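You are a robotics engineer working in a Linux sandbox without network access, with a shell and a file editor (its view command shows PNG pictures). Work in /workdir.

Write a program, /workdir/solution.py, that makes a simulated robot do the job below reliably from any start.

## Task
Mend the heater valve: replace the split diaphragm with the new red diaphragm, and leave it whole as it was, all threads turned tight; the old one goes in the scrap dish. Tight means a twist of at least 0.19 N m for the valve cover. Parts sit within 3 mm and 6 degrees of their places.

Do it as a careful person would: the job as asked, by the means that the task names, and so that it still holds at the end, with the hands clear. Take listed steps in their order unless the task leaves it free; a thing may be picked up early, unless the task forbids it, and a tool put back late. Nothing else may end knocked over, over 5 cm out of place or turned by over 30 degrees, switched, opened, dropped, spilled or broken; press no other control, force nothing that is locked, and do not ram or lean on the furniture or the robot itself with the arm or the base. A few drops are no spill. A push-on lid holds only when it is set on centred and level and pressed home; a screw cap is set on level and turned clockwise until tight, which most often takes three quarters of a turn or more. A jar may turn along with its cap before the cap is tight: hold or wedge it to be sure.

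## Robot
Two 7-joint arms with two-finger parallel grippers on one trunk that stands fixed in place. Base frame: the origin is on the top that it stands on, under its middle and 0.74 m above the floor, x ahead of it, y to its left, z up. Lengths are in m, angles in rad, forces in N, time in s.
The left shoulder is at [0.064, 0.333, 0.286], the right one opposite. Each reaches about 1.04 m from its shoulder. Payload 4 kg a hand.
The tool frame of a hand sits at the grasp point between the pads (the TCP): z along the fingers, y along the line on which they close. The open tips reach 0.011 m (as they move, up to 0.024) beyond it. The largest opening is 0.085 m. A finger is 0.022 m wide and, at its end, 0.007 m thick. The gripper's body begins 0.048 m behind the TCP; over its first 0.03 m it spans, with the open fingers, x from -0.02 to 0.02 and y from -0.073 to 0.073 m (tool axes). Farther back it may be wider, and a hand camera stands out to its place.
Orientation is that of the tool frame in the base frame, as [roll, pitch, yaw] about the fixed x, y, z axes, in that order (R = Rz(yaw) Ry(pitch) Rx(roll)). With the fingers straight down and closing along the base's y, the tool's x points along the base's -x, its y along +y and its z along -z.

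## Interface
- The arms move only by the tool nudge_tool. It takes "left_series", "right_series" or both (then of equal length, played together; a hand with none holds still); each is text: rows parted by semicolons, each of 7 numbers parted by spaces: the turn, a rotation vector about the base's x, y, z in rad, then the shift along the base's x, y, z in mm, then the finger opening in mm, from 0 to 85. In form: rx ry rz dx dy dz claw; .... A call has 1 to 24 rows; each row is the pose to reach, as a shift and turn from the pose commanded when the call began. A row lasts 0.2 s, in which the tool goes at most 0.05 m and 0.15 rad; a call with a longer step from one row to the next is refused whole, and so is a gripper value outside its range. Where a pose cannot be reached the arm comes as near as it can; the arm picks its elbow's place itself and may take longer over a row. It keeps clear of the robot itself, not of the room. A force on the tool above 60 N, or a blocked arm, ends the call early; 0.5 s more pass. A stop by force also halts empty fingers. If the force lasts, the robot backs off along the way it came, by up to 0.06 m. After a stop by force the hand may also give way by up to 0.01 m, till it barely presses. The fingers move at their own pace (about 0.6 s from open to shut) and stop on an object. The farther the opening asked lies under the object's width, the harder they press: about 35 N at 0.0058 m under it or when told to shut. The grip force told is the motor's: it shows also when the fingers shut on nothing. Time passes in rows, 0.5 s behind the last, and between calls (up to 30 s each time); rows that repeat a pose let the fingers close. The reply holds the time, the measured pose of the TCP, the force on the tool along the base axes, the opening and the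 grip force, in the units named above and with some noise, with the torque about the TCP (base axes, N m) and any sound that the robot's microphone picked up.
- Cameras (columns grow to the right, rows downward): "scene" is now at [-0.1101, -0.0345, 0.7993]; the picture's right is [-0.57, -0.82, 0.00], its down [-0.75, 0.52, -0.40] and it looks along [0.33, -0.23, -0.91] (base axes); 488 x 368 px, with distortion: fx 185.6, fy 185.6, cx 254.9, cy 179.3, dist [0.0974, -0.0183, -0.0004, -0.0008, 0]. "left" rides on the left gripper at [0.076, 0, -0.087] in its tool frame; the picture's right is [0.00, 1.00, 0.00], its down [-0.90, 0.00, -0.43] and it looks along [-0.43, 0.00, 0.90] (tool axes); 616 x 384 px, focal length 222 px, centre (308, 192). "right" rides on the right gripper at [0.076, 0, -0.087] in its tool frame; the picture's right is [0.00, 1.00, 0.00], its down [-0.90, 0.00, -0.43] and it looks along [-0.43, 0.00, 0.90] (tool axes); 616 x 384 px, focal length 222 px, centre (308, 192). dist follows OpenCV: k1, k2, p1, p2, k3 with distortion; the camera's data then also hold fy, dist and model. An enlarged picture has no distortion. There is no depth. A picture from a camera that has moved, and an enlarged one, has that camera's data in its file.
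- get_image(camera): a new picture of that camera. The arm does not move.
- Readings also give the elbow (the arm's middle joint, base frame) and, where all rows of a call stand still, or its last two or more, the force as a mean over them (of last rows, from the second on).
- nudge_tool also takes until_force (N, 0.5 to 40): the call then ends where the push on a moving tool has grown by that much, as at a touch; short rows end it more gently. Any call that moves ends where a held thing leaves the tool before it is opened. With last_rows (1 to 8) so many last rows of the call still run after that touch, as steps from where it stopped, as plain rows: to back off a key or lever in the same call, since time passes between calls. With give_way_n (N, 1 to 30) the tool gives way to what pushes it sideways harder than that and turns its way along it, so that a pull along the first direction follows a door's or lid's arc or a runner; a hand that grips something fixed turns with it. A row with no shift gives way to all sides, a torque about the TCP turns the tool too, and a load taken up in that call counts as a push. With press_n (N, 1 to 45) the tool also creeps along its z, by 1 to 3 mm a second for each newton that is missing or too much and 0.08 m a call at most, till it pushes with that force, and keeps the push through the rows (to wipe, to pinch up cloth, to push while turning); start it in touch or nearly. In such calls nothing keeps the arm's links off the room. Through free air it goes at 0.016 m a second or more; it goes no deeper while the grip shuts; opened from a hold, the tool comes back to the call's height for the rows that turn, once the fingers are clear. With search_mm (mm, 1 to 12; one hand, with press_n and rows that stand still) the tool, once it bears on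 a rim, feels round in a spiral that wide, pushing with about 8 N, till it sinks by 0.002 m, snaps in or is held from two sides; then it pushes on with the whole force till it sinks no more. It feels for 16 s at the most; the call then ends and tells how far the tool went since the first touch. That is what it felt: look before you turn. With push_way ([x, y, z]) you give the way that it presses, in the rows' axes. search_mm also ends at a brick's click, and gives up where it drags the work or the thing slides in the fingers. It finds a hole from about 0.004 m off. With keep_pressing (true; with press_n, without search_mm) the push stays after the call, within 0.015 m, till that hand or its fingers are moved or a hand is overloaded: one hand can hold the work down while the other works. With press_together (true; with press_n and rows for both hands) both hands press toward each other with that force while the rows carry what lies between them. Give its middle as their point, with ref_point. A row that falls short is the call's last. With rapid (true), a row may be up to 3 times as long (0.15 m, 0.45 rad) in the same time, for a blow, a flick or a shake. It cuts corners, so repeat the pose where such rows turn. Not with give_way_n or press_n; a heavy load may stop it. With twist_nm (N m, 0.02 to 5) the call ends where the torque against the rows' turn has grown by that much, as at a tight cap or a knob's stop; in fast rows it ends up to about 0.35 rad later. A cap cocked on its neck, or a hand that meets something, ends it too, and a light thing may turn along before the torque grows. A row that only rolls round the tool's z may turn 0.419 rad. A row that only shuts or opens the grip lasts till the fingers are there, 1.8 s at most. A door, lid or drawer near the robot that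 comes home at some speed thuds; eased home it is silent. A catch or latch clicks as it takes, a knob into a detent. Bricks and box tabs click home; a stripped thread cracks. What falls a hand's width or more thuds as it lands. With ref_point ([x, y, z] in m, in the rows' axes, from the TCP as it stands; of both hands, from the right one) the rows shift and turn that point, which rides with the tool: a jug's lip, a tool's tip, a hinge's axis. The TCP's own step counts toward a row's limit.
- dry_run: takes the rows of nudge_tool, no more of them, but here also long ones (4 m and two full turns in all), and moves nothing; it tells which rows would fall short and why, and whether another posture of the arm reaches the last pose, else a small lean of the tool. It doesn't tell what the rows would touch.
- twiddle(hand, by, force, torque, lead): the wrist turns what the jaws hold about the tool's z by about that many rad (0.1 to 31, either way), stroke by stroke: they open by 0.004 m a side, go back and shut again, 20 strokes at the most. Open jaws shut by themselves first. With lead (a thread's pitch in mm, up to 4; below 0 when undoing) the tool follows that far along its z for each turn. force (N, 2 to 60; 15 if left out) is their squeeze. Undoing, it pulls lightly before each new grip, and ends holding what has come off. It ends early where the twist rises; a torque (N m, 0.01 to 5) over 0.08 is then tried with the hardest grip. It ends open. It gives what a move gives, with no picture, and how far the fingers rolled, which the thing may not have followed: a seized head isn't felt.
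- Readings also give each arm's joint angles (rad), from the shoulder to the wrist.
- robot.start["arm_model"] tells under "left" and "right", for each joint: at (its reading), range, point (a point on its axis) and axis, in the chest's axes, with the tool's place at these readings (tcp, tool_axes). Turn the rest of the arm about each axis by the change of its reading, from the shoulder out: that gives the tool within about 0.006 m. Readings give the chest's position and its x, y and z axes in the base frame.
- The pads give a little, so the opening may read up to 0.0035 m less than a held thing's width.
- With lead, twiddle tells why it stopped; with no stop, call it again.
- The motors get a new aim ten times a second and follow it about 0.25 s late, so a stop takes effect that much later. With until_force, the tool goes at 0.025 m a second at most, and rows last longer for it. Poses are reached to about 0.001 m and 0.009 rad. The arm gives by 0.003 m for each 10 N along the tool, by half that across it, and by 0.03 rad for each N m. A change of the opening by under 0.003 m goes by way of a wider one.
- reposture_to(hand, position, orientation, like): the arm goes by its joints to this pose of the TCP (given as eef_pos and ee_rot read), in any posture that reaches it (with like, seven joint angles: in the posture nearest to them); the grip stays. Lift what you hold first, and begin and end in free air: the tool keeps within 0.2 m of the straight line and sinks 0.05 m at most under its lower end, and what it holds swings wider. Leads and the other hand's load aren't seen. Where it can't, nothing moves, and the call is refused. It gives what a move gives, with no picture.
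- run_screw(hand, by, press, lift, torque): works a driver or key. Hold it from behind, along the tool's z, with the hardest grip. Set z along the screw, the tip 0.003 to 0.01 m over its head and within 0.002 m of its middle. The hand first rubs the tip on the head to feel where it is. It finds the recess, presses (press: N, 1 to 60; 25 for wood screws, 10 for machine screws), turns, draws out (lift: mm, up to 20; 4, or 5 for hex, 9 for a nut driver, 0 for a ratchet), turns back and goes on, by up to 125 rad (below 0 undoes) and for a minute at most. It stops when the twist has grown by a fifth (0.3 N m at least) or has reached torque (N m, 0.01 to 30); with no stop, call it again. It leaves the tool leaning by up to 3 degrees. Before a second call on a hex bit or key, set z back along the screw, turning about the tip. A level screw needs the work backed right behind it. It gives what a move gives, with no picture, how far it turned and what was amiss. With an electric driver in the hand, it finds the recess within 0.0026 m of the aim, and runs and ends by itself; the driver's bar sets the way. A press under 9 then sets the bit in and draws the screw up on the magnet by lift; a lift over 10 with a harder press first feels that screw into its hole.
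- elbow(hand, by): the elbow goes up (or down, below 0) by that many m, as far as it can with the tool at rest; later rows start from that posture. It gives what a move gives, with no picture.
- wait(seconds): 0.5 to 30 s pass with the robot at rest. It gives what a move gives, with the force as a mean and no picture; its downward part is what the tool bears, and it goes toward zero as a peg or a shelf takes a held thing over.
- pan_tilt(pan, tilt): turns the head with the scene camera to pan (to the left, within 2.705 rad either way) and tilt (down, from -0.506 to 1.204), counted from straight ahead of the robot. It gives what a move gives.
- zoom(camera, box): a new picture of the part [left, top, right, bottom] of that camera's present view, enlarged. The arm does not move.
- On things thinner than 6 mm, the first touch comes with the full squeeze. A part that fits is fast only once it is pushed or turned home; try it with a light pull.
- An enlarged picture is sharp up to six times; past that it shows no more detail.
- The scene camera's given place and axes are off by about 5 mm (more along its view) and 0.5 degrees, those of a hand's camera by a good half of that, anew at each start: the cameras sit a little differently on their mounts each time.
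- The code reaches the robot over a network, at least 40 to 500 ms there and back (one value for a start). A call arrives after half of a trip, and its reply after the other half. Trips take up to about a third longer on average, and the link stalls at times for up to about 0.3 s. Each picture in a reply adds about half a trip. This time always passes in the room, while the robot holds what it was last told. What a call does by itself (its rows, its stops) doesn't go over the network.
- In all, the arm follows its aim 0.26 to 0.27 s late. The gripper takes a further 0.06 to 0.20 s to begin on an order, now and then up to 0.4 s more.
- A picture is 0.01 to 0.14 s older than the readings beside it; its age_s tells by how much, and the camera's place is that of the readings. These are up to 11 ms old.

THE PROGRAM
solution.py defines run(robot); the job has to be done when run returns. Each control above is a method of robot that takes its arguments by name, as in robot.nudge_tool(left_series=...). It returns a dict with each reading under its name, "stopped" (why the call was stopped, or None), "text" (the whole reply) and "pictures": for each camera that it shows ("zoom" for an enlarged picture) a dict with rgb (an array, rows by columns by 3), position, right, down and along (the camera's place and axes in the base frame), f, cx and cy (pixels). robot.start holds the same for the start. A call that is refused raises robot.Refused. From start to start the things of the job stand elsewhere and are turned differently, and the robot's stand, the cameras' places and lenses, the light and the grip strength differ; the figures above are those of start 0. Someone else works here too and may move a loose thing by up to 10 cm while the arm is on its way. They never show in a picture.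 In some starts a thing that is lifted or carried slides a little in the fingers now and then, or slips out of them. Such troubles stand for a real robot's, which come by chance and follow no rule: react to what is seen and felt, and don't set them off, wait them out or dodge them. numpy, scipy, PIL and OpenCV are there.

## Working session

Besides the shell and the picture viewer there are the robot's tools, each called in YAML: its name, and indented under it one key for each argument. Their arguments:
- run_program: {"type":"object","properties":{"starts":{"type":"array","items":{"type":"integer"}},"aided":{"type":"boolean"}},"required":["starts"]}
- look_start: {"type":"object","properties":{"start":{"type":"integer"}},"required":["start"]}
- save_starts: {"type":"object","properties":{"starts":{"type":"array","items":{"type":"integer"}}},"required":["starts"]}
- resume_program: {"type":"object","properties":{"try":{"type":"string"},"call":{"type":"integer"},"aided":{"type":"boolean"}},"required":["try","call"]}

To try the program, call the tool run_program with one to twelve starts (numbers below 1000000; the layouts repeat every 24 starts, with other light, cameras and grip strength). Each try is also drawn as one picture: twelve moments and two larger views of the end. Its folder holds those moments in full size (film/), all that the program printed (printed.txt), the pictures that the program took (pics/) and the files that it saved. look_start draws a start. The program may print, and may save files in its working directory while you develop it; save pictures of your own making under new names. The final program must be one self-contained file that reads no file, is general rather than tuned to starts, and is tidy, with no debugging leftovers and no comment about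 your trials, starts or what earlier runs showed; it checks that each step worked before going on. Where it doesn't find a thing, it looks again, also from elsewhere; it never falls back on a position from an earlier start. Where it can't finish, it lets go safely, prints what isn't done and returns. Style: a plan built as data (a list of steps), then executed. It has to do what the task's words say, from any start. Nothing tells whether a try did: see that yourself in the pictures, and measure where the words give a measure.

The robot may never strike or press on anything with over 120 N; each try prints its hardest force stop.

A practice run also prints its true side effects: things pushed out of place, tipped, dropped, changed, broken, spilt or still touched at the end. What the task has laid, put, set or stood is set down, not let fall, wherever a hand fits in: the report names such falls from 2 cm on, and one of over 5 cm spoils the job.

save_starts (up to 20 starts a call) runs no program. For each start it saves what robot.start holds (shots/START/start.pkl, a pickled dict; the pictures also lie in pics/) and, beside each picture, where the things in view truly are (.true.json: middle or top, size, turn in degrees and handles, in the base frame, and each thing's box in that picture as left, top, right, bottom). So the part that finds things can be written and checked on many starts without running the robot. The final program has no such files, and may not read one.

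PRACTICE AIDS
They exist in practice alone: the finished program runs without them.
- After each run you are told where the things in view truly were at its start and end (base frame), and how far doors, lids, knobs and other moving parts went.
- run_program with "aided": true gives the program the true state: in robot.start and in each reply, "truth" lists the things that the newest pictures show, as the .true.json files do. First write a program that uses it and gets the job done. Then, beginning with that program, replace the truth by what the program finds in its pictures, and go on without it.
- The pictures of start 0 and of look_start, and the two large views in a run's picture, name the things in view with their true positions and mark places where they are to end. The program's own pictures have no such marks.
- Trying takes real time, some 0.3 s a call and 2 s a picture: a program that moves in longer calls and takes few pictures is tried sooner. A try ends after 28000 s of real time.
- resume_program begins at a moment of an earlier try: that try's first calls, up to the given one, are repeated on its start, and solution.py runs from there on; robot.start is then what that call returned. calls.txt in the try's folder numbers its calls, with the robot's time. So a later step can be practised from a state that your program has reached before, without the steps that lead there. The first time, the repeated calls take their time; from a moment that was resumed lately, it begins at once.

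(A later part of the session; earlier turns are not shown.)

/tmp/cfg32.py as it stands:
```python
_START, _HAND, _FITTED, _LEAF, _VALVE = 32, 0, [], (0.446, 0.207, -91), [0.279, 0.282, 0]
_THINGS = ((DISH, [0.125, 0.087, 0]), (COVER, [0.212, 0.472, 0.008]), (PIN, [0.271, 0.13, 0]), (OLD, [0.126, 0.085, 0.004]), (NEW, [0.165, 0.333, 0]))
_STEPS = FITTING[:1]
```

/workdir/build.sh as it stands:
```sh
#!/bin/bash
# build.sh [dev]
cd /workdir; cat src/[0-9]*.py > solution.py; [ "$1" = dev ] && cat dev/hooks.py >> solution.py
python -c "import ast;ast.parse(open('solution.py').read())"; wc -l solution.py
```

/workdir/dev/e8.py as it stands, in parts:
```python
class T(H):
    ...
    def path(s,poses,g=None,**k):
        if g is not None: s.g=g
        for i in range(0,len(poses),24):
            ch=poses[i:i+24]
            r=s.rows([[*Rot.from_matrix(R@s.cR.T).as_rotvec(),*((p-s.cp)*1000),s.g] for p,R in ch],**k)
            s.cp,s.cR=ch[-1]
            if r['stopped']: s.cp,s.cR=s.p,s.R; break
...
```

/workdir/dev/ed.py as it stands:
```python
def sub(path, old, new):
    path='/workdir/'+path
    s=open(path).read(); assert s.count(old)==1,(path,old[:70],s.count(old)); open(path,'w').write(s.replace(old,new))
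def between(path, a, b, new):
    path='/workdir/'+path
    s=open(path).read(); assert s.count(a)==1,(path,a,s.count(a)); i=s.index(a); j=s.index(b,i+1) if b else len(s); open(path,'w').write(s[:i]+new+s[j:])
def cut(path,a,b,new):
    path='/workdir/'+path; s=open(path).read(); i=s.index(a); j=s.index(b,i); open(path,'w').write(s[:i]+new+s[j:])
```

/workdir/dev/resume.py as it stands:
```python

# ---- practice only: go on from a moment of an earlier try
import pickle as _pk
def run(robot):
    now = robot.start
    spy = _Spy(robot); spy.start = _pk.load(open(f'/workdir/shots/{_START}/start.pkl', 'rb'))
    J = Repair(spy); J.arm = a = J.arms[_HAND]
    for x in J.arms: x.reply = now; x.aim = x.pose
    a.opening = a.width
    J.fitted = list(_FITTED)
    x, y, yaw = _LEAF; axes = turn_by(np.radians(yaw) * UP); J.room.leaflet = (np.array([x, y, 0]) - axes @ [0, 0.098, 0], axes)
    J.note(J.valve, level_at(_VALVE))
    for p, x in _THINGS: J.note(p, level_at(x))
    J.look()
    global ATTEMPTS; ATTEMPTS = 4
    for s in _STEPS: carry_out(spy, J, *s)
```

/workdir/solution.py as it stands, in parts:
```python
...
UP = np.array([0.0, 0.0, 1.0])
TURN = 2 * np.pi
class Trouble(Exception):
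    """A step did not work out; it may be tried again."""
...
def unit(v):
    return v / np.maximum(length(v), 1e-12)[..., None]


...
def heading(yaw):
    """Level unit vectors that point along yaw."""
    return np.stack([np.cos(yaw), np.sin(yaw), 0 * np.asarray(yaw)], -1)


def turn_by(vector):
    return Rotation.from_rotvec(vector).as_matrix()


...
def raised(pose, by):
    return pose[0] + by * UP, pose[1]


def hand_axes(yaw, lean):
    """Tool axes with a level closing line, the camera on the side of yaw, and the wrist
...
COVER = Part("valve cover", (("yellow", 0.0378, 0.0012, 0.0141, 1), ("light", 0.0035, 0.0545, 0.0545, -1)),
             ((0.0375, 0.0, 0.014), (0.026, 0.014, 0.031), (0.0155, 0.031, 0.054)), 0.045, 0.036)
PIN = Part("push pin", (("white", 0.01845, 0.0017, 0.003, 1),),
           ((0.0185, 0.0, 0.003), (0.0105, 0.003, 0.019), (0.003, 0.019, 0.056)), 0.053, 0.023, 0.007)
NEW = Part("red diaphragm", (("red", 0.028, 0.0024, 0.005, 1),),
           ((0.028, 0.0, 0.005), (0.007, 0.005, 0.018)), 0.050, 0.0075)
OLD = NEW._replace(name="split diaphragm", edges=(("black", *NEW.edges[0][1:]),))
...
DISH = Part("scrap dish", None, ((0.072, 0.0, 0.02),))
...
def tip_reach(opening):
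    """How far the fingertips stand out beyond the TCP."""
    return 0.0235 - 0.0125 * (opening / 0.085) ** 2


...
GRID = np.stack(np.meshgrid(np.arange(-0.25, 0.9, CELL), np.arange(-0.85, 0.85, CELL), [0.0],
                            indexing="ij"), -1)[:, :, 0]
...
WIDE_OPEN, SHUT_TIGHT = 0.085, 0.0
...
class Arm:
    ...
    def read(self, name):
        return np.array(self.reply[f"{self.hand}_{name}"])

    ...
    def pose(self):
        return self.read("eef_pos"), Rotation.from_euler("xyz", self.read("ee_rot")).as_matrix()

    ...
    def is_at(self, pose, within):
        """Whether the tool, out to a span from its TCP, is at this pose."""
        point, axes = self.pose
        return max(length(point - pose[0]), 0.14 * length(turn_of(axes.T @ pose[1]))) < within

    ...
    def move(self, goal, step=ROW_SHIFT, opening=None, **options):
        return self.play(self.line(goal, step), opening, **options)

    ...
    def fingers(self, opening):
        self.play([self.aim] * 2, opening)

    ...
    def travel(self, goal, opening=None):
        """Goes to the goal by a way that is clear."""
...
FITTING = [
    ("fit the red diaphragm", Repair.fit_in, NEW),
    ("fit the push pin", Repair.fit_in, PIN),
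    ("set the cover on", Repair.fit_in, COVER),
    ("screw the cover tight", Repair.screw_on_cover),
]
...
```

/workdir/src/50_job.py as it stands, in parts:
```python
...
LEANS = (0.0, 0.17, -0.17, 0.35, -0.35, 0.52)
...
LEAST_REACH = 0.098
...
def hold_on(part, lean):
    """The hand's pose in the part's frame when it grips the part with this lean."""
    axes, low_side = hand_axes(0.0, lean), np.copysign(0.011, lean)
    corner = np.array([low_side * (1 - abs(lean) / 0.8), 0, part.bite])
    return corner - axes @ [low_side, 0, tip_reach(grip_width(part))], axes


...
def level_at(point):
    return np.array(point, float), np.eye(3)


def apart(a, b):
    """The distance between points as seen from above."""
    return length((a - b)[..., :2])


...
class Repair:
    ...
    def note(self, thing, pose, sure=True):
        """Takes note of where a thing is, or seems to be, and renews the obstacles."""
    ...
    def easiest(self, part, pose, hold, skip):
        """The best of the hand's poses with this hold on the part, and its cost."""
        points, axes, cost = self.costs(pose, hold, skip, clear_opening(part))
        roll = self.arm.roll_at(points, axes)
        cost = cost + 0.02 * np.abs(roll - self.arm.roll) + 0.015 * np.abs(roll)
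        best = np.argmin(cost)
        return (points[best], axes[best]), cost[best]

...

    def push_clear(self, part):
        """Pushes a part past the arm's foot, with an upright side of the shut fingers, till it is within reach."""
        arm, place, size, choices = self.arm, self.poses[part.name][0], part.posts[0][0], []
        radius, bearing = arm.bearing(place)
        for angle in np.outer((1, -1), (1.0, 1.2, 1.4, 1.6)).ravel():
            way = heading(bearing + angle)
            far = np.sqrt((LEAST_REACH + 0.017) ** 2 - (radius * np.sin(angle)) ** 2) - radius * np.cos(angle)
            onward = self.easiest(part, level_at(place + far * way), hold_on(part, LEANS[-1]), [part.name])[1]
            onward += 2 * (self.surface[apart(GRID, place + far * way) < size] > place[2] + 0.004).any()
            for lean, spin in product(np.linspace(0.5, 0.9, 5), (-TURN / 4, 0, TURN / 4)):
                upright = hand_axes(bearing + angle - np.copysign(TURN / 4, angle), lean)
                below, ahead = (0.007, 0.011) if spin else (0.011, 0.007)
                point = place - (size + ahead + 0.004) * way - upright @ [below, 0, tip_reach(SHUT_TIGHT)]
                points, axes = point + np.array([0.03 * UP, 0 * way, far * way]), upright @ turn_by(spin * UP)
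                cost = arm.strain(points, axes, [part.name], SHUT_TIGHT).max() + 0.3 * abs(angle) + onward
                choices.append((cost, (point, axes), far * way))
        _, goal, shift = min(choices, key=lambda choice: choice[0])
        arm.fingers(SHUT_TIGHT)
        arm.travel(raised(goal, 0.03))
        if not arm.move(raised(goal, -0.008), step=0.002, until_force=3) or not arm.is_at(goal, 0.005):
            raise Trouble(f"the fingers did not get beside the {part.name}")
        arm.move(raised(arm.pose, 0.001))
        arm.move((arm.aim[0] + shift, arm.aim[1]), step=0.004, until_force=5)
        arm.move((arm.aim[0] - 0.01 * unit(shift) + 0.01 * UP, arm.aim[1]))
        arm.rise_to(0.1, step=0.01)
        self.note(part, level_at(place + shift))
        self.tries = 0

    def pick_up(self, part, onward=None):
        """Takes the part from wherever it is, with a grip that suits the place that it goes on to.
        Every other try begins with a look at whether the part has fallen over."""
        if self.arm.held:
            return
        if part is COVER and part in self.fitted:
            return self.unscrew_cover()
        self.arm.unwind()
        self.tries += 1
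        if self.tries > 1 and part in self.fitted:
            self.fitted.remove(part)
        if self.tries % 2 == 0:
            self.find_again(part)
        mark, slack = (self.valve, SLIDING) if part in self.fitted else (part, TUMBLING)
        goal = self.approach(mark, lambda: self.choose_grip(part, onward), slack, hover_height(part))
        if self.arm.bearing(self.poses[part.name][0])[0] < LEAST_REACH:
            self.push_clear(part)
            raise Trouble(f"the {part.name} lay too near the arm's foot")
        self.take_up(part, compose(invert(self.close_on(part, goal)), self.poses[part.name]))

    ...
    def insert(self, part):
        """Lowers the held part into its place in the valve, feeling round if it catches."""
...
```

resume_program:
  try: "054_start32"
  call: 147
  aided: true

```text
start 32: the program ran to its end; ended at 403 s after 66 calls; force stops 0; side effects: none; picture: runs/056_start32/film.png
truly, at the start (base frame, m): heater valve middle [0.279, 0.282, 0.028], turned -90.0 degrees; red diaphragm middle [0.165, 0.333, 0.009], turned 32.0 degrees; push pin middle [0.279, 0.282, 0.081], turned -90.0 degrees; valve cover middle [0.279, 0.282, 0.072], turned -90.0 degrees; scrap top [0.125, 0.087, 0.004], turned -87.0 degrees; heater valve leaflet middle [0.446, 0.207, 0.133], turned -91.0 degrees; scrap dish middle [0.125, 0.087, 0.01], turned -87.0 degrees; repair mat middle [0.188, 0.507, 0.004], turned -99.0 degrees
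truly, at the end (base frame, m): heater valve middle [0.276, 0.281, 0.028], turned -92.0 degrees; red diaphragm middle [0.275, 0.28, 0.059], turned -29.0 degrees; push pin middle [0.271, 0.13, 0.028], turned -150.0 degrees; valve cover middle [0.211, 0.47, 0.035], turned -180.0 degrees; split diaphragm middle [0.127, 0.085, 0.013], turned -127.0 degrees; scrap top [0.125, 0.087, 0.004], turned -87.0 degrees; heater valve leaflet middle [0.446, 0.207, 0.133], turned -91.0 degrees; repair mat middle [0.188, 0.507, 0.004], turned -99.0 degrees; scrap dish middle [0.125, 0.087, 0.01], turned -87.0 degrees
fit the red diaphragm: the fingers did not get beside the red diaphragm
fit the red diaphragm: the red diaphragm lay too near the arm's foot
```

```bash
cd /workdir && r=$(ls -d runs/*_start32 | tail -1); sed -E 's/ M\[[^]]*\]//' $r/log.txt | cut -c1-230 | head -60
```

```text
  1 get_image left
== fit the red diaphragm
  2 nudge l x23  t291.8 p[171.8, 336.2, 72.6] y23 l29.8 F[-0.1, 0.1, -0.3]  w0.0352 g0.1 q[-0.2, 0.5, 0.1, 2.5, -0.2, 0.7, 0.0] 
  3 nudge l x1  t292.6 p[171.0, 334.7, 74.4] y23 l29.7 F[-0.2, -0.1, 1.2]  w0.0352 g0.0 q[-0.2, 0.5, 0.1, 2.5, -0.2, 0.7, 0.0] 
  4 zoom left
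    fit red diaphragm  q0.00 at[165.0, 333.0, 0.0] tilt0.0 err[35.0, 33.0, 0.0] T0 
    spot red diaphragm -> [130.0, 302.0, 4.0] 0.1s
    fit red diaphragm  q1.00 at[127.8, 301.2, 1.3] tilt1.3 err[-2.2, 1.2, 1.3] T0 
  5 nudge l x7  t294.8 p[156.4, 285.6, 74.9] y-23 l30.0 F[-0.4, -0.2, 0.1]  w0.0352 g0.2 q[0.3, 0.5, -0.1, 2.5, 0.1, 0.7, -0.1] 
  6 nudge l x1  t295.6 p[156.0, 290.7, 74.7] y-23 l29.4 F[-0.5, 0.9, -0.6]  w0.0352 g0.1 q[0.3, 0.5, -0.1, 2.5, 0.1, 0.7, -0.1] 
  7 zoom left
    fit red diaphragm  q1.00 at[127.9, 302.9, 1.0] tilt1.1 err[-2.1, 2.9, 1.0] T0 
  8 nudge l x2  t297.3 p[156.2, 290.5, 74.7] y-23 l29.4 F[0.0, -0.5, 0.2]  w0.0002 g27.6 q[0.3, 0.5, -0.1, 2.5, 0.1, 0.7, -0.1] 
  9 nudge l x18  t301.6 p[102.0, 267.5, 53.4] y-143 l0.5 F[0.4, 0.2, -0.2]  w0.0002 g27.0 q[0.5, 0.9, -0.6, 2.3, 0.4, 0.9, 0.9] 
  10 nudge l x1  t302.4 p[102.1, 267.3, 52.0] y-143 l0.5 F[-0.6, -0.3, -0.4]  w0.0002 g26.9 q[0.5, 0.9, -0.6, 2.3, 0.5, 0.9, 0.9] 
  11 nudge l x19 {'until_force': 3} t304.2 p[101.3, 267.6, 45.0] y-143 l0.5 F[0.1, -0.3, 0.2]  w0.0002 g27.6 q[0.5, 0.9, -0.6, 2.3, 0.5, 0.9, 0.9] 
!! Trouble('the fingers did not get beside the red diaphragm') ['fit_in', 'pick_up', 'push_clear']
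  12 nudge l x2  t305.6 p[103.0, 264.3, 43.9] y-143 l-0.0 F[1.9, -4.2, -2.7]  w0.0543 g0.0 q[0.5, 0.9, -0.6, 2.3, 0.5, 0.9, 0.9] 
  13 nudge l x16  t309.4 p[104.3, 262.4, 199.0] y-144 l-0.5 F[5.5, -8.6, -7.0]  w0.0531 g0.0 q[0.3, 0.5, -0.9, 2.2, 0.2, 1.4, 1.2] 
== fit the red diaphragm
  14 nudge l x12  t312.4 p[118.3, 187.2, 181.8] y-93 l29.2 F[0.3, 0.3, 0.3]  w0.085 g0.0 q[0.8, 0.3, -0.7, 2.2, 0.2, 1.2, -0.1] 
  15 nudge l x1  t313.2 p[121.9, 180.9, 181.7] y-93 l28.2 F[0.4, -0.2, 0.1]  w0.085 g0.0 q[0.8, 0.3, -0.7, 2.2, 0.3, 1.2, -0.1] 
  16 get_image left
  17 nudge l x13  t316.7 p[248.5, 287.6, 182.6] y-7 l28.4 F[-0.3, -0.1, 0.1]  w0.085 g0.1 q[0.1, 0.3, -0.1, 2.1, 0.0, 1.2, -0.1] 
  18 nudge l x1  t317.5 p[249.0, 287.7, 181.2] y-8 l28.6 F[0.1, 0.3, 0.9]  w0.085 g0.1 q[0.1, 0.3, -0.1, 2.1, 0.0, 1.2, -0.1] 
  19 get_image left
  20 nudge l x13  t320.9 p[151.4, 420.5, 180.5] y79 l28.4 F[0.5, 0.0, 0.0]  w0.085 g0.1 q[-0.7, 0.2, 0.5, 2.3, -0.2, 1.2, -0.1] 
  21 get_image left
    solid red diaphragm s0.90 at[128.1, 301.8, 2.5] axis[-0.06  0.03  1.  ] tilt4 mid[127.5, 302.1, 11.5] T[0.13, 0.3, 0.009] 0 0s
  22 nudge l x15  t325.5 p[167.1, 296.2, 111.5] y-8 l28.5 F[0.6, 0.2, -0.3]  w0.085 g0.0 q[0.1, 0.4, -0.2, 2.4, 0.0, 0.8, -0.1] 
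  23 nudge l x1  t326.3 p[169.7, 296.5, 114.5] y-8 l28.5 F[0.1, -1.0, -0.3]  w0.085 g0.0 q[0.1, 0.4, -0.2, 2.4, 0.0, 0.9, -0.1] 
  24 zoom left
  25 nudge l x3  t327.7 p[168.0, 286.3, 114.1] y-23 l28.5 F[-0.2, 0.7, -0.4]  w0.085 g0.0 q[0.2, 0.4, -0.2, 2.4, 0.1, 0.9, -0.1] 
  26 zoom left
  27 nudge l x3  t329.2 p[163.3, 276.3, 114.7] y-37 l28.5 F[0.0, 0.1, 0.3]  w0.085 g0.0 q[0.3, 0.4, -0.3, 2.4, 0.2, 0.9, -0.1] 
  28 nudge l x1  t330.0 p[162.8, 277.6, 113.3] y-37 l28.6 F[0.6, 0.0, 0.3]  w0.085 g0.0 q[0.3, 0.4, -0.3, 2.4, 0.2, 0.9, -0.1] 
  29 zoom left
    solid red diaphragm s0.97 at[128.7, 302.5, 2.5] axis[-0.05  0.03  1.  ] tilt3 mid[128.3, 302.8, 11.5] T[0.13, 0.3, 0.009] 0 0s
  30 nudge l x4  t332.0 p[156.6, 291.8, 75.9] y-22 l30.2 F[0.2, -0.3, -0.3]  w0.085 g0.1 q[0.2, 0.5, -0.2, 2.5, 0.1, 0.7, -0.2] 
  31 zoom left
    fit red diaphragm  q1.00 at[128.4, 302.6, 1.4] tilt1.0 err[-1.6, 2.6, 1.4] T0 
  32 nudge l x2  t333.9 p[157.0, 291.3, 75.9] y-22 l30.1 F[0.3, -0.3, 0.9]  w0.0001 g24.2 q[0.2, 0.5, -0.2, 2.5, 0.1, 0.7, -0.2] 
  33 nudge l x19  t338.4 p[102.8, 268.3, 53.4] y-144 l0.6 F[-0.7, 0.1, -0.4]  w0.0001 g24.0 q[0.4, 1.0, -0.7, 2.3, 0.5, 1.0, 0.8] 
  34 nudge l x1  t339.2 p[102.0, 268.1, 52.8] y-143 l0.6 F[0.4, 0.0, -0.4]  w0.0001 g23.7 q[0.4, 1.0, -0.7, 2.3, 0.5, 0.9, 0.8] 
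  35 nudge l x20 {'until_force': 3} t343.7 p[101.9, 266.6, 20.3] y-144 l0.6 F[0.3, -1.1, 0.2]  w0.0001 g23.9 q[0.5, 1.1, -0.7, 2.3, 0.6, 0.9, 0.8] STOP stopped in row 19 (left hand): the force on the tool changed by as much as was
  36 nudge l x1  t344.5 p[102.0, 266.4, 21.1] y-144 l0.6 F[-0.1, 0.1, 0.0]  w0.0001 g24.3 q[0.5, 1.1, -0.7, 2.3, 0.6, 0.9, 0.8] 
  37 nudge l x15 {'until_force': 5} t348.1 p[149.0, 299.8, 21.7] y-144 l0.6 F[-0.5, -0.7, 1.0]  w0.0001 g23.9 q[0.3, 1.0, -0.6, 2.3, 0.7, 0.9, 0.9] 
  38 nudge l x1  t348.9 p[140.0, 293.7, 31.1] y-144 l0.8 F[-0.5, 0.2, 1.1]  w0.0001 g24.4 q[0.3, 1.0, -0.6, 2.3, 0.6, 1.0, 0.9] 
  39 nudge l x7  t350.9 p[139.3, 293.5, 99.6] y-144 l0.6 F[-0.2, 0.1, -0.2]  w0.0001 g24.3 q[0.3, 0.8, -0.8, 2.3, 0.5, 1.1, 1.0] 
!! Trouble("the red diaphragm lay too near the arm's foot") ['fit_in', 'pick_up']
  40 nudge l x2  t352.5 p[141.0, 294.1, 98.8] y-144 l0.8 F[5.1, 1.9, -2.1]  w0.0537 g0.1 q[0.3, 0.8, -0.8, 2.3, 0.5, 1.1, 1.0] 
  41 nudge l x8  t354.5 p[141.6, 294.0, 150.1] y-144 l0.6 F[4.3, 0.1, 0.2]  w0.0537 g0.0 q[0.2, 0.7, -0.9, 2.3, 0.4, 1.3, 1.1] STOP stopped in row 8 (left hand): the arm was blocked (hand on the robot's body); the commanded pose i
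== fit the red diaphragm
  42 nudge l x24  t360.0 p[178.5, 336.1, 98.9] y15 l29.9 F[0.2, 0.3, 0.4]  w0.0537 g0.1 q[-0.3, 0.4, -0.1, 2.4, 0.0, 0.8, -0.1] 
  43 nudge l x1  t360.8 p[178.5, 336.6, 73.8] y15 l29.9 F[-0.2, -0.2, 0.5]  w0.0537 g0.0 q[-0.3, 0.5, -0.1, 2.4, 0.0, 0.7, -0.1] 
  44 nudge l x1  t361.6 p[180.7, 337.0, 75.6] y15 l29.4 F[0.8, -0.4, 0.8]  w0.0537 g0.0 q[-0.3, 0.5, -0.1, 2.4, 0.0, 0.7, -0.1] 
  45 zoom left
    fit red diaphragm  q1.00 at[173.6, 329.3, 1.2] tilt0.8 err[-2.4, 1.3, 1.2] T0 
  46 nudge l x2  t362.8 p[180.0, 331.4, 75.5] y22 l29.7 F[0.4, -0.2, -0.5]  w0.0365 g0.1 q[-0.3, 0.5, -0.1, 2.4, -0.1, 0.7, -0.1] 
  47 nudge l x9 {'until_force': 8} t365.2 p[178.8, 330.4, 34.5] y22 l29.8 F[0.3, -0.4, 0.5]  w0.0365 g0.0 q[-0.3, 0.7, -0.1, 2.4, -0.0, 0.5, -0.1] 
```

```bash
cd /workdir && python - <<'E'
import sys; sys.path.insert(0,'dev')
from ed import sub,cut
t=open('src/50_job.py').read()
a=t.index('    def push_clear(self, part):'); b=t.index('    def pick_up(self, part, onward=None):')
t=t[:a]+'''    def pushing(self, part):
        """The best way to push a part past the arm's foot and into reach, with an upright side of the shut fingers:
        the hand's pose at the start, with the fingertips on the table, and the shift."""
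        arm, place, size, choices = self.arm, self.poses[part.name][0], part.posts[0][0], []
        radius, bearing = arm.bearing(place)
        for angle in np.outer((1, -1), np.linspace(1, 1.75, 6)).ravel():
            way = heading(bearing + angle)
            far = np.sqrt((LEAST_REACH + 0.017) ** 2 - (radius * np.sin(angle)) ** 2) - radius * np.cos(angle)
            end, behind = place + far * way, place - (size + 0.004) * way
            cost = self.easiest(part, level_at(end), hold_on(part, LEANS[-1]), [part.name])[1] + 0.3 * abs(angle)
            cost += 2 * (self.surface[apart(GRID, end) < size] > place[2] + 0.004).any()
            cost += 200 * max(0.07 - arm.bearing(behind)[0], 0)
            for lean, spin in product(np.linspace(0.5, 0.9, 5), (-TURN / 4, 0, TURN / 4)):
                leaning = hand_axes(bearing + angle - np.copysign(TURN / 4, angle), lean)
                below, ahead = (0.007, 0.011) if spin else (0.011, 0.007)
                point = behind - ahead * way - leaning @ [below, 0, tip_reach(SHUT_TIGHT)]
                points, axes = point + np.array([0.03 * UP, 0 * way, far * way]), leaning @ turn_by(spin * UP)
                strain = arm.strain(points, axes, [part.name], SHUT_TIGHT).max()
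                choices.append((cost + strain, (point, axes), far * way))
        return min(choices, key=lambda choice: choice[0])[1:]

    def push_clear(self, part):
        arm, (goal, shift) = self.arm, self.pushing(part)
        arm.fingers(SHUT_TIGHT)
        try:
            arm.travel(raised(goal, 0.03))
            if arm.move(raised(goal, -0.008), step=0.002, until_force=3) and arm.is_at(goal, 0.005):
                arm.move(raised(arm.pose, 0.001))
                arm.move((arm.aim[0] + shift, arm.aim[1]), step=0.004, until_force=5)
                self.note(part, level_at(self.poses[part.name][0] + shift))
                self.tries = 0
        finally:
            away = 0.06 * heading(arm.bearing(arm.pose[0])[1]) - 0.015 * unit(shift) + 0.09 * UP
            arm.move((arm.pose[0] + away, arm.aim[1]), step=0.01)

'''+t[b:]
open('src/50_job.py','w').write(t)
E
./build.sh; awk 'length>120' solution.py
./build.sh dev; cat dev/resume.py /tmp/cfg32.py >> solution.py
```

```text
1871 solution.py
1946 solution.py
```

resume_program:
  try: "054_start32"
  call: 147
  aided: true

```text
start 32: the program ran to its end; ended at 377 s after 52 calls; force stops 0; side effects: none; picture: runs/057_start32/film.png
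truly, at the start (base frame, m): heater valve middle [0.279, 0.282, 0.028], turned -90.0 degrees; red diaphragm middle [0.165, 0.333, 0.009], turned 32.0 degrees; push pin middle [0.279, 0.282, 0.081], turned -90.0 degrees; valve cover middle [0.279, 0.282, 0.072], turned -90.0 degrees; scrap top [0.125, 0.087, 0.004], turned -87.0 degrees; heater valve leaflet middle [0.446, 0.207, 0.133], turned -91.0 degrees; scrap dish middle [0.125, 0.087, 0.01], turned -87.0 degrees; repair mat middle [0.188, 0.507, 0.004], turned -99.0 degrees
truly, at the end (base frame, m): heater valve middle [0.279, 0.282, 0.028], turned -90.0 degrees; red diaphragm middle [0.278, 0.281, 0.059], turned -150.0 degrees; push pin middle [0.271, 0.13, 0.028], turned -150.0 degrees; valve cover middle [0.211, 0.47, 0.035], turned -180.0 degrees; split diaphragm middle [0.127, 0.085, 0.013], turned -127.0 degrees; scrap top [0.125, 0.087, 0.004], turned -87.0 degrees; heater valve leaflet middle [0.446, 0.207, 0.133], turned -91.0 degrees; scrap dish middle [0.125, 0.087, 0.01], turned -87.0 degrees; repair mat middle [0.188, 0.507, 0.004], turned -99.0 degrees
fit the red diaphragm: the red diaphragm lay too near the arm's foot
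fit the red diaphragm: the red diaphragm lay too near the arm's foot
```

```bash
cd /workdir && r=$(ls -d runs/*_start32 | tail -1); sed -E 's/ M\[[^]]*\]//' $r/log.txt | cut -c1-200 | sed -n 12,30p
cat > /tmp/cfg43.py <<'E'
_START, _HAND, _FITTED, _LEAF, _VALVE = 43, 1, [NEW], (0.452, -0.087, -47), [0.247, -0.363, 0]
_THINGS = ((DISH, [0.384, -0.491, 0]), (COVER, [0.29, -0.211, 0.0]), (PIN, [0.15, -0.43, 0]), (OLD, [0.387, -0.49, 0.004]))
_STEPS = FITTING[1:2]
E
./build.sh dev; cat dev/resume.py /tmp/cfg43.py >> solution.py
```

```text
    fit red diaphragm  q1.00 at[127.9, 302.9, 0.9] tilt1.1 err[-2.1, 2.9, 0.9] T0 
  8 nudge l x2  t297.6 p[155.9, 289.9, 74.9] y-22 l29.8 F[0.0, -0.5, 0.2]  w0.0002 g27.6 q[0.3, 0.5, -0.1, 2.5, 0.1, 0.7, -0.1] 
  9 nudge l x18  t301.9 p[139.1, 345.9, 54.8] y84 l-0.2 F[-0.2, -1.1, -0.5]  w0.0002 g27.1 q[0.3, 0.7, 0.4, 2.5, -0.2, 0.6, -1.1] 
  10 nudge l x20 {'until_force': 3} t306.3 p[140.1, 346.7, 22.1] y84 l0.0 F[-0.5, 0.0, 0.8]  w0.0002 g27.2 q[0.3, 0.8, 0.3, 2.5, -0.3, 0.5, -1.1] STOP stopped in row 19 (left hand): the force on the t
  11 nudge l x1  t307.1 p[140.0, 346.7, 23.3] y84 l0.0 F[0.1, -0.3, 0.2]  w0.0002 g27.6 q[0.3, 0.8, 0.3, 2.5, -0.3, 0.5, -1.1] 
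  12 nudge l x18 {'until_force': 5} t308.8 p[138.6, 331.7, 22.1] y84 l0.0 F[0.2, -0.8, 0.5]  w0.0002 g27.5 q[0.3, 0.8, 0.3, 2.5, -0.3, 0.5, -1.1] STOP stopped in row 5 (left hand): the force on the to
  13 nudge l x12  t311.8 p[199.6, 348.9, 113.6] y84 l0.0 F[0.8, 0.1, -0.1]  w0.0002 g27.3 q[0.4, 0.5, 0.5, 2.3, -0.1, 1.0, -1.2] 
!! Trouble("the red diaphragm lay too near the arm's foot") ['fit_in', 'pick_up']
  14 nudge l x2  t313.2 p[199.6, 348.9, 113.4] y84 l0.0 F[0.1, 0.5, -0.4]  w0.0537 g0.0 q[0.4, 0.5, 0.5, 2.3, -0.1, 1.0, -1.2] 
  15 nudge l x6  t315.0 p[199.1, 348.3, 170.6] y84 l0.0 F[-0.5, 0.1, -0.5]  w0.0537 g0.1 q[0.4, 0.3, 0.5, 2.2, -0.0, 1.2, -1.3] 
== fit the red diaphragm
  16 nudge l x19  t319.5 p[125.4, 230.8, 76.0] y-23 l29.9 F[0.3, 0.2, -0.6]  w0.0537 g0.1 q[0.7, 0.5, 0.0, 2.5, -0.2, 0.7, -0.0] 
  17 nudge l x1  t320.4 p[126.0, 229.7, 75.2] y-23 l29.7 F[-0.8, 0.0, 0.9]  w0.0537 g0.0 q[0.7, 0.5, 0.0, 2.5, -0.2, 0.7, -0.0] 
  18 zoom left
    fit red diaphragm  q0.00 at[120.2, 232.2, 0.9] tilt0.0 err[-8.8, -58.8, 0.9] T0 
    spot red diaphragm -> [130.0, 274.0, 4.0] 0.1s
    fit red diaphragm  q1.00 at[128.5, 292.3, 2.4] tilt0.9 err[-0.5, 1.3, 2.4] T0 
  19 nudge l x3  t321.9 p[155.8, 276.7, 75.4] y-30 l29.7 F[0.5, -0.3, -0.5]  w0.0537 g0.1 q[0.6, 0.5, 0.1, 2.4, -0.1, 0.7, 0.1] 
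  20 zoom left
1946 solution.py
```

resume_program:
  try: "054_start43"
  call: 272
  aided: true

```text
start 43: the program ran to its end; ended at 735 s after 107 calls; force stops 0; side effects: va pusher on the floor; picture: runs/058_start43/film.png
truly, at the start (base frame, m): heater valve middle [0.247, -0.363, 0.028], turned -105.0 degrees; red diaphragm middle [0.401, -0.276, 0.009], turned 150.0 degrees; valve cover middle [0.247, -0.363, 0.072], turned -105.0 degrees; scrap top [0.384, -0.491, 0.004], turned -68.0 degrees; scrap dish middle [0.384, -0.491, 0.01], turned -68.0 degrees; heater valve leaflet middle [0.452, -0.087, 0.133], turned -47.0 degrees
truly, at the end (base frame, m): heater valve middle [0.247, -0.363, 0.028], turned -104.0 degrees; red diaphragm middle [0.247, -0.363, 0.059], turned -165.0 degrees; valve cover middle [0.29, -0.211, 0.027], turned 158.0 degrees; split diaphragm middle [0.387, -0.49, 0.013], turned -119.0 degrees; scrap top [0.384, -0.491, 0.004], turned -68.0 degrees; scrap dish middle [0.384, -0.491, 0.01], turned -68.0 degrees; heater valve leaflet middle [0.452, -0.087, 0.133], turned -47.0 degrees; repair mat middle [0.132, -0.138, 0.004], turned -25.0 degrees
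fit the push pin: the push pin lay too near the arm's foot
fit the push pin: there is no clear way
fit the push pin: the fingers met something on the way to the fallen push pin
fit the push pin: the push pin could not be measured
```

```bash
cd /workdir && r=$(ls -d runs/*_start43 | tail -1); sed -E 's/ M\[[^]]*\]//' $r/log.txt | cut -c1-200 | sed -n 1,40p
```

```text
  1 get_image right
== fit the push pin
  2 nudge r x21  t507.4 p[151.5, -435.3, 113.4] y-68 l29.8 F[0.6, -0.8, 0.4]  w0.0281 g0.1 q[-0.8, 0.4, 0.3, 2.3, -0.2, 0.9, 0.1] 
  3 nudge r x1  t508.5 p[152.4, -435.5, 111.4] y-68 l29.5 F[0.5, 0.2, -0.3]  w0.0281 g0.0 q[-0.8, 0.4, 0.3, 2.3, -0.2, 0.9, 0.1] 
  4 zoom right
    fit push pin  q0.00 at[150.0, -430.0, 0.0] tilt0.0 err[34.0, -43.0, 0.0] T0 
    spot push pin -> [118.0, -390.0, 4.0] 0.1s
    fit push pin  q0.83 at[116.8, -391.4, 1.5] tilt2.4 err[0.8, -4.4, 1.5] T0 
  5 nudge r x3  t510.4 p[135.9, -416.8, 113.7] y-52 l29.9 F[0.4, -0.5, 0.4]  w0.0281 g0.3 q[-0.7, 0.4, 0.3, 2.4, -0.1, 0.9, 0.1] 
  6 zoom right
    fit push pin  q0.84 at[118.4, -391.2, 1.9] tilt2.6 err[2.4, -4.2, 1.9] T0 
  7 nudge r x2  t512.5 p[136.0, -417.0, 113.5] y-53 l29.9 F[-0.6, -0.2, -0.6]  w0.0 g25.2 q[-0.7, 0.4, 0.3, 2.4, -0.1, 0.9, 0.1] 
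  8 nudge r x15  t516.3 p[151.5, -379.5, 54.4] y33 l-0.2 F[-0.5, -0.1, -0.4]  w0.0 g24.8 q[-0.9, 0.6, -0.1, 2.4, -0.1, 0.7, 1.4] 
  9 nudge r x19 {'until_force': 3} t520.7 p[151.4, -380.8, 22.3] y33 l-0.2 F[-0.3, -0.6, 0.7]  w0.0 g25.3 q[-0.9, 0.8, -0.1, 2.4, -0.0, 0.5, 1.4] STOP stopped in row 18 (right hand): the force on the 
  10 nudge r x1  t521.7 p[151.3, -380.3, 23.3] y33 l-0.2 F[0.2, -0.4, 0.5]  w0.0 g24.9 q[-0.9, 0.8, -0.1, 2.4, -0.0, 0.5, 1.4] 
  11 nudge r x24 {'until_force': 5} t527.2 p[72.4, -432.2, 22.4] y33 l-0.2 F[0.0, -0.7, 0.4]  w0.0 g25.1 q[-1.1, 0.8, 0.0, 2.4, 0.2, 0.5, 1.6]  HEARD heard: thud, thud
  12 nudge r x11  t530.1 p[92.0, -483.2, 112.4] y33 l-0.2 F[-0.2, 0.6, 0.4]  w0.0 g24.5 q[-1.2, 0.5, -0.0, 2.2, 0.1, 1.0, 1.7] 
!! Trouble("the push pin lay too near the arm's foot") ['fit_in', 'pick_up']
  13 nudge r x2  t531.9 p[90.9, -482.5, 111.9] y33 l-0.2 F[0.4, -0.4, 0.0]  w0.0537 g0.0 q[-1.2, 0.5, -0.0, 2.2, 0.1, 1.0, 1.7] 
  14 nudge r x6  t533.8 p[91.8, -483.3, 169.9] y33 l-0.2 F[-0.3, 0.6, 0.3]  w0.0537 g0.2 q[-1.2, 0.3, -0.0, 2.2, 0.1, 1.2, 1.7] 
== fit the push pin
  15 nudge r x16  t537.8 p[40.8, -447.5, 112.5] y-60 l30.1 F[0.4, -0.8, 0.1]  w0.0537 g0.1 q[-1.1, 0.4, 0.3, 2.4, 0.1, 0.8, 0.3] 
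  16 nudge r x1  t538.8 p[43.0, -448.4, 114.2] y-60 l29.7 F[0.3, 0.5, 0.0]  w0.0537 g0.1 q[-1.1, 0.4, 0.3, 2.4, 0.1, 0.8, 0.3] 
  17 zoom right
    fit push pin  q0.12 at[45.3, -431.6, 4.3] tilt1.3 err[-10.7, -12.6, 761.3] T107 
    spot push pin -> [62.0, -446.0, 4.0] 0.1s
    fit push pin  q0.31 at[68.2, -474.6, 53.8] tilt40.6 err[12.2, -55.6, 810.8] T107 
  18 get_image right
    spot push pin -> [34.0, -414.0, 4.0] 0.1s
  19 nudge r x7  t542.0 p[27.2, -444.9, 116.0] y-105 l29.6 F[-0.2, -0.1, -0.3]  w0.0537 g0.0 q[-1.5, 0.4, 0.5, 2.4, -0.1, 0.9, 0.3] 
  20 zoom right
    fit push pin  q0.00 at[34.0, -414.0, 4.0] tilt0.0 err[-22.0, 5.0, 761.0] T107 
    spot push pin -> [-30.0, -374.0, 4.0] 0.1s
    fit push pin  q0.00 at[-21.0, -365.9, 6.3] tilt50.9 err[-77.0, 53.1, 763.3] T107 
  21 get_image right
    spot push pin -> [-110.0, -294.0, 4.0] 0.1s
!! Trouble('there is no clear way') ['fit_in', 'pick_up', 'approach', 'travel']
  22 nudge r x2  t544.5 p[27.3, -444.9, 116.0] y-105 l29.6 F[0.7, -0.1, -0.2]  w0.0537 g0.2 q[-1.5, 0.4, 0.5, 2.4, -0.1, 0.9, 0.3] 
  23 nudge r x6  t546.4 p[26.6, -443.7, 170.8] y-105 l29.5 F[-0.1, 0.0, 1.2]  w0.0537 g0.0 q[-1.4, 0.2, 0.5, 2.3, -0.1, 1.1, 0.2] 
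== fit the push pin
```

```bash
cd /workdir && python - <<'E'
import sys; sys.path.insert(0,'dev')
from ed import sub,cut
sub('src/50_job.py','''            cost += 2 * (self.surface[apart(GRID, end) < size] > place[2] + 0.004).any()
            cost += 200 * max(0.07 - arm.bearing(behind)[0], 0)
''','''            cost += 200 * max(0.07 - arm.bearing(behind)[0], 0)
            ground = self.surface[(apart(GRID, end) < size + 0.01) & (apart(GRID, place) > size + 0.01)]
            if np.mean(np.abs(ground - place[2]) < 0.005) < 0.8:
                continue
''')
sub('src/50_job.py','''                choices.append((cost + strain, (point, axes), far * way))
''','''                choices.append((cost + strain, (point, axes), far * way))
        if not choices:
            raise Trouble(f"there is no room to push the {part.name} into reach")
''')
E
./build.sh dev; cat dev/resume.py /tmp/cfg43.py >> solution.py
```

```text
1950 solution.py
```

resume_program:
  try: "054_start43"
  call: 272
  aided: true

```text
start 43: the program ran to its end; ended at 629 s after 61 calls; force stops 0; side effects: none; picture: runs/059_start43/film.png
truly, at the start (base frame, m): heater valve middle [0.247, -0.363, 0.028], turned -105.0 degrees; red diaphragm middle [0.401, -0.276, 0.009], turned 150.0 degrees; valve cover middle [0.247, -0.363, 0.072], turned -105.0 degrees; scrap top [0.384, -0.491, 0.004], turned -68.0 degrees; scrap dish middle [0.384, -0.491, 0.01], turned -68.0 degrees; heater valve leaflet middle [0.452, -0.087, 0.133], turned -47.0 degrees
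truly, at the end (base frame, m): heater valve middle [0.247, -0.363, 0.028], turned -104.0 degrees; red diaphragm middle [0.247, -0.363, 0.059], turned -165.0 degrees; push pin middle [0.246, -0.364, 0.081], turned -144.0 degrees; valve cover middle [0.29, -0.211, 0.027], turned 158.0 degrees; split diaphragm middle [0.387, -0.49, 0.013], turned -119.0 degrees; scrap dish middle [0.384, -0.491, 0.01], turned -68.0 degrees; repair mat middle [0.132, -0.138, 0.004], turned -25.0 degrees; heater valve leaflet middle [0.452, -0.087, 0.133], turned -47.0 degrees
fit the push pin: the arm did not get there (None)
fit the push pin: the push pin lay too near the arm's foot
```

```bash
cd /workdir && r=$(ls -d runs/*_start43 | tail -1); sed -E 's/ M\[[^]]*\]//' $r/log.txt | cut -c1-200 | sed -n 11,30p; ./build.sh dev; cat dev/resume.py /tmp/cfg32.py >> solution.py
```

```text
  6 nudge r x2  t511.3 p[136.0, -417.1, 114.0] y-53 l29.5 F[-1.7, 0.1, -1.0]  w0.0 g25.1 q[-0.7, 0.4, 0.3, 2.4, -0.1, 0.9, 0.1] 
  7 nudge r x8  t513.7 p[92.6, -405.4, 61.5] y-79 l34.2 F[0.4, 0.2, 0.1]  w0.0 g24.8 q[-1.0, 0.6, 0.4, 2.5, -0.3, 0.7, 0.3] 
  8 nudge r x1  t514.6 p[92.9, -404.9, 61.5] y-79 l34.1 F[-0.5, -0.1, -0.6]  w0.0 g24.8 q[-1.0, 0.6, 0.4, 2.5, -0.3, 0.7, 0.3] 
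  9 nudge r x11  t517.5 p[101.2, -462.4, 151.9] y-79 l34.1 F[0.3, -0.4, -0.2]  w0.0 g24.6 q[-1.0, 0.4, 0.5, 2.3, -0.1, 1.1, 0.2] 
!! Trouble('the arm did not get there (None)') ['fit_in', 'pick_up', 'push_clear', 'travel']
  10 nudge r x2  t519.3 p[101.2, -462.4, 151.7] y-79 l34.1 F[-0.3, 0.2, -0.4]  w0.0538 g0.1 q[-1.0, 0.4, 0.5, 2.3, -0.1, 1.1, 0.2] 
  11 nudge r x2  t520.6 p[100.3, -462.3, 170.3] y-79 l34.0 F[-0.7, 0.3, 0.3]  w0.0538 g0.0 q[-1.0, 0.3, 0.5, 2.2, -0.1, 1.2, 0.2] 
== fit the push pin
  12 nudge r x8  t523.0 p[34.8, -481.4, 180.1] y-132 l28.8 F[0.6, 0.4, 0.4]  w0.0851 g0.1 q[-1.4, 0.3, 0.8, 2.3, -0.3, 1.2, 0.1] 
  13 nudge r x1  t523.9 p[37.1, -481.6, 181.5] y-132 l28.6 F[0.6, 0.4, -0.4]  w0.0851 g0.0 q[-1.3, 0.3, 0.8, 2.3, -0.3, 1.2, 0.0] 
  14 get_image right
  15 nudge r x15  t528.2 p[222.9, -455.5, 182.8] y-32 l28.8 F[0.6, 0.5, 0.7]  w0.0851 g0.1 q[-0.5, 0.3, 0.2, 2.1, -0.0, 1.3, 0.1] 
  16 nudge r x1  t529.2 p[221.4, -454.9, 180.9] y-32 l28.3 F[0.5, -0.6, 0.5]  w0.0851 g0.0 q[-0.5, 0.3, 0.2, 2.1, -0.0, 1.2, 0.1] 
  17 get_image right
  18 nudge r x15  t533.5 p[162.3, -277.7, 180.2] y68 l28.6 F[0.4, 0.0, -1.3]  w0.0851 g0.1 q[0.4, 0.2, -0.5, 2.3, 0.2, 1.2, 0.1] 
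  19 get_image right
    solid push pin s0.35 far tilt3 mid[114.4, -386.4, 24.0] T[0.116, -0.387, 0.028] 0 e2 8s
    solid push pin s0.19 far tilt117 mid[8.3, -488.7, 14.2] T[0.116, -0.387, 0.028] 0 e148 7s
  20 nudge r x13  t552.1 p[158.0, -389.8, 125.2] y-3 l28.6 F[-0.4, 0.6, -0.1]  w0.0851 g0.0 q[-0.2, 0.3, 0.0, 2.4, 0.1, 0.9, 0.1] 
  21 zoom right
1950 solution.py
```

resume_program:
  try: "054_start32"
  call: 147
  aided: true

```text
start 32: the program ran to its end; ended at 407 s after 71 calls; force stops 0; side effects: none; picture: runs/060_start32/film.png
truly, at the start (base frame, m): heater valve middle [0.279, 0.282, 0.028], turned -90.0 degrees; red diaphragm middle [0.165, 0.333, 0.009], turned 32.0 degrees; push pin middle [0.279, 0.282, 0.081], turned -90.0 degrees; valve cover middle [0.279, 0.282, 0.072], turned -90.0 degrees; scrap top [0.125, 0.087, 0.004], turned -87.0 degrees; heater valve leaflet middle [0.446, 0.207, 0.133], turned -91.0 degrees; scrap dish middle [0.125, 0.087, 0.01], turned -87.0 degrees; repair mat middle [0.188, 0.507, 0.004], turned -99.0 degrees
truly, at the end (base frame, m): heater valve middle [0.279, 0.282, 0.028], turned -90.0 degrees; red diaphragm middle [0.278, 0.282, 0.059], turned -129.0 degrees; push pin middle [0.271, 0.13, 0.028], turned -150.0 degrees; valve cover middle [0.211, 0.47, 0.035], turned -180.0 degrees; split diaphragm middle [0.127, 0.085, 0.013], turned -127.0 degrees; scrap top [0.125, 0.087, 0.004], turned -87.0 degrees; heater valve leaflet middle [0.446, 0.207, 0.133], turned -91.0 degrees; scrap dish middle [0.125, 0.087, 0.01], turned -87.0 degrees; repair mat middle [0.188, 0.507, 0.004], turned -99.0 degrees
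fit the red diaphragm: the arm did not get there (None)
fit the red diaphragm: the red diaphragm lay too near the arm's foot
fit the red diaphragm: the red diaphragm does not go in
```

```bash
cd /workdir && r=$(ls -d runs/*_start32 | tail -1); sed -E 's/ M\[[^]]*\]//' $r/log.txt | cut -c1-200 | sed -n 12,42p
```

```text
    fit red diaphragm  q0.99 at[128.2, 302.8, 1.1] tilt1.0 err[-1.8, 2.8, 1.1] T0 
  8 nudge l x2  t297.6 p[157.1, 290.2, 74.7] y-23 l29.7 F[0.0, -0.5, 0.2]  w0.0002 g27.6 q[0.3, 0.5, -0.1, 2.5, 0.1, 0.7, -0.1] 
  9 nudge l x13  t301.1 p[121.5, 251.8, 55.9] y47 l2.3 F[0.5, 0.0, -0.3]  w0.0002 g27.0 q[0.7, 0.6, -0.1, 2.5, -0.0, 0.5, -1.6] 
  10 nudge l x1  t302.4 p[118.7, 253.9, 55.7] y48 l1.9 F[-0.6, -0.3, -0.4]  w0.0002 g26.9 q[0.5, 0.6, -0.3, 2.5, 0.2, 0.5, -1.9] 
  11 nudge l x12  t305.4 p[145.5, 195.4, 146.0] y48 l1.9 F[-0.7, -0.1, -0.1]  w0.0002 g26.9 q[0.5, 0.4, -0.5, 2.3, 0.0, 1.0, -1.8] 
!! Trouble('the arm did not get there (None)') ['fit_in', 'pick_up', 'push_clear', 'travel']
  12 nudge l x2  t306.8 p[145.5, 195.8, 145.5] y48 l1.9 F[0.0, -0.6, -0.3]  w0.0537 g0.1 q[0.5, 0.4, -0.4, 2.3, 0.0, 1.0, -1.8] 
  13 nudge l x3  t308.0 p[145.9, 195.8, 170.2] y48 l1.9 F[0.1, 0.0, 0.1]  w0.0537 g0.0 q[0.5, 0.3, -0.5, 2.2, 0.0, 1.1, -1.8] 
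== fit the red diaphragm
  14 nudge l x11  t310.9 p[151.0, 423.7, 181.0] y79 l28.7 F[0.2, 0.1, 0.4]  w0.0851 g0.0 q[-0.8, 0.2, 0.4, 2.3, -0.2, 1.2, -0.1] 
  15 nudge l x1  t311.7 p[151.7, 420.7, 181.3] y79 l28.4 F[-0.4, -0.1, 0.5]  w0.0851 g0.0 q[-0.8, 0.2, 0.3, 2.3, -0.2, 1.2, -0.1] 
  16 get_image left
  17 nudge l x13  t315.3 p[248.8, 287.7, 182.7] y-8 l28.9 F[-0.4, 1.1, 0.5]  w0.0851 g0.0 q[-0.0, 0.3, -0.3, 2.1, 0.0, 1.2, -0.1] 
  18 nudge l x1  t316.1 p[248.5, 287.6, 180.8] y-7 l28.4 F[0.3, -0.1, 0.1]  w0.0851 g0.2 q[-0.0, 0.3, -0.3, 2.1, 0.0, 1.2, -0.1] 
  19 get_image left
  20 nudge l x13  t319.6 p[121.5, 181.4, 180.7] y-93 l28.3 F[-0.4, 0.4, 0.6]  w0.0851 g0.1 q[0.7, 0.3, -0.8, 2.2, 0.3, 1.2, -0.1] 
  21 get_image left
    solid red diaphragm s0.88 at[127.6, 301.8, 2.5] axis[-0.1   0.03  0.99] tilt6 mid[126.7, 302.1, 11.5] T[0.13, 0.3, 0.009] 0 0s
  22 nudge l x11  t323.5 p[159.3, 276.2, 113.1] y-37 l28.3 F[0.1, -0.1, -0.4]  w0.0851 g0.0 q[0.2, 0.4, -0.4, 2.4, 0.2, 0.9, -0.2] 
  23 nudge l x1  t324.3 p[161.2, 277.6, 113.7] y-37 l28.3 F[-0.1, -0.5, 0.1]  w0.0851 g0.0 q[0.2, 0.4, -0.4, 2.4, 0.2, 0.9, -0.2] 
  24 zoom left
  25 nudge l x3  t325.7 p[166.2, 286.8, 112.2] y-23 l28.8 F[-0.2, 0.0, 0.8]  w0.0851 g0.0 q[0.1, 0.4, -0.4, 2.4, 0.1, 0.9, -0.2] 
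  26 zoom left
  27 nudge l x3  t327.2 p[169.8, 297.0, 113.3] y-8 l28.8 F[0.6, 0.1, 0.0]  w0.0851 g0.1 q[-0.0, 0.4, -0.3, 2.4, 0.1, 0.9, -0.2] 
  28 zoom left
    solid red diaphragm s0.97 at[128.8, 302.5, 2.5] axis[-0.05  0.03  1.  ] tilt3 mid[128.3, 302.8, 11.5] T[0.13, 0.3, 0.009] 0 0s
  29 nudge l x4  t329.1 p[158.3, 290.8, 75.0] y-22 l29.9 F[-0.9, -1.0, 0.2]  w0.0851 g0.0 q[0.1, 0.5, -0.3, 2.4, 0.2, 0.7, -0.2] 
  30 zoom left
    fit red diaphragm  q1.00 at[128.3, 302.8, 1.4] tilt1.0 err[-1.7, 2.8, 1.4] T0 
  31 nudge l x2  t331.1 p[158.6, 290.8, 75.1] y-22 l29.8 F[0.4, 0.2, -0.9]  w0.0 g27.5 q[0.1, 0.5, -0.3, 2.4, 0.2, 0.7, -0.2] 
  32 nudge l x17  t335.2 p[142.4, 344.8, 53.1] y84 l-0.3 F[0.1, -0.4, 0.5]  w0.0 g27.3 q[0.2, 0.6, 0.2, 2.5, -0.1, 0.6, -1.4] 
```

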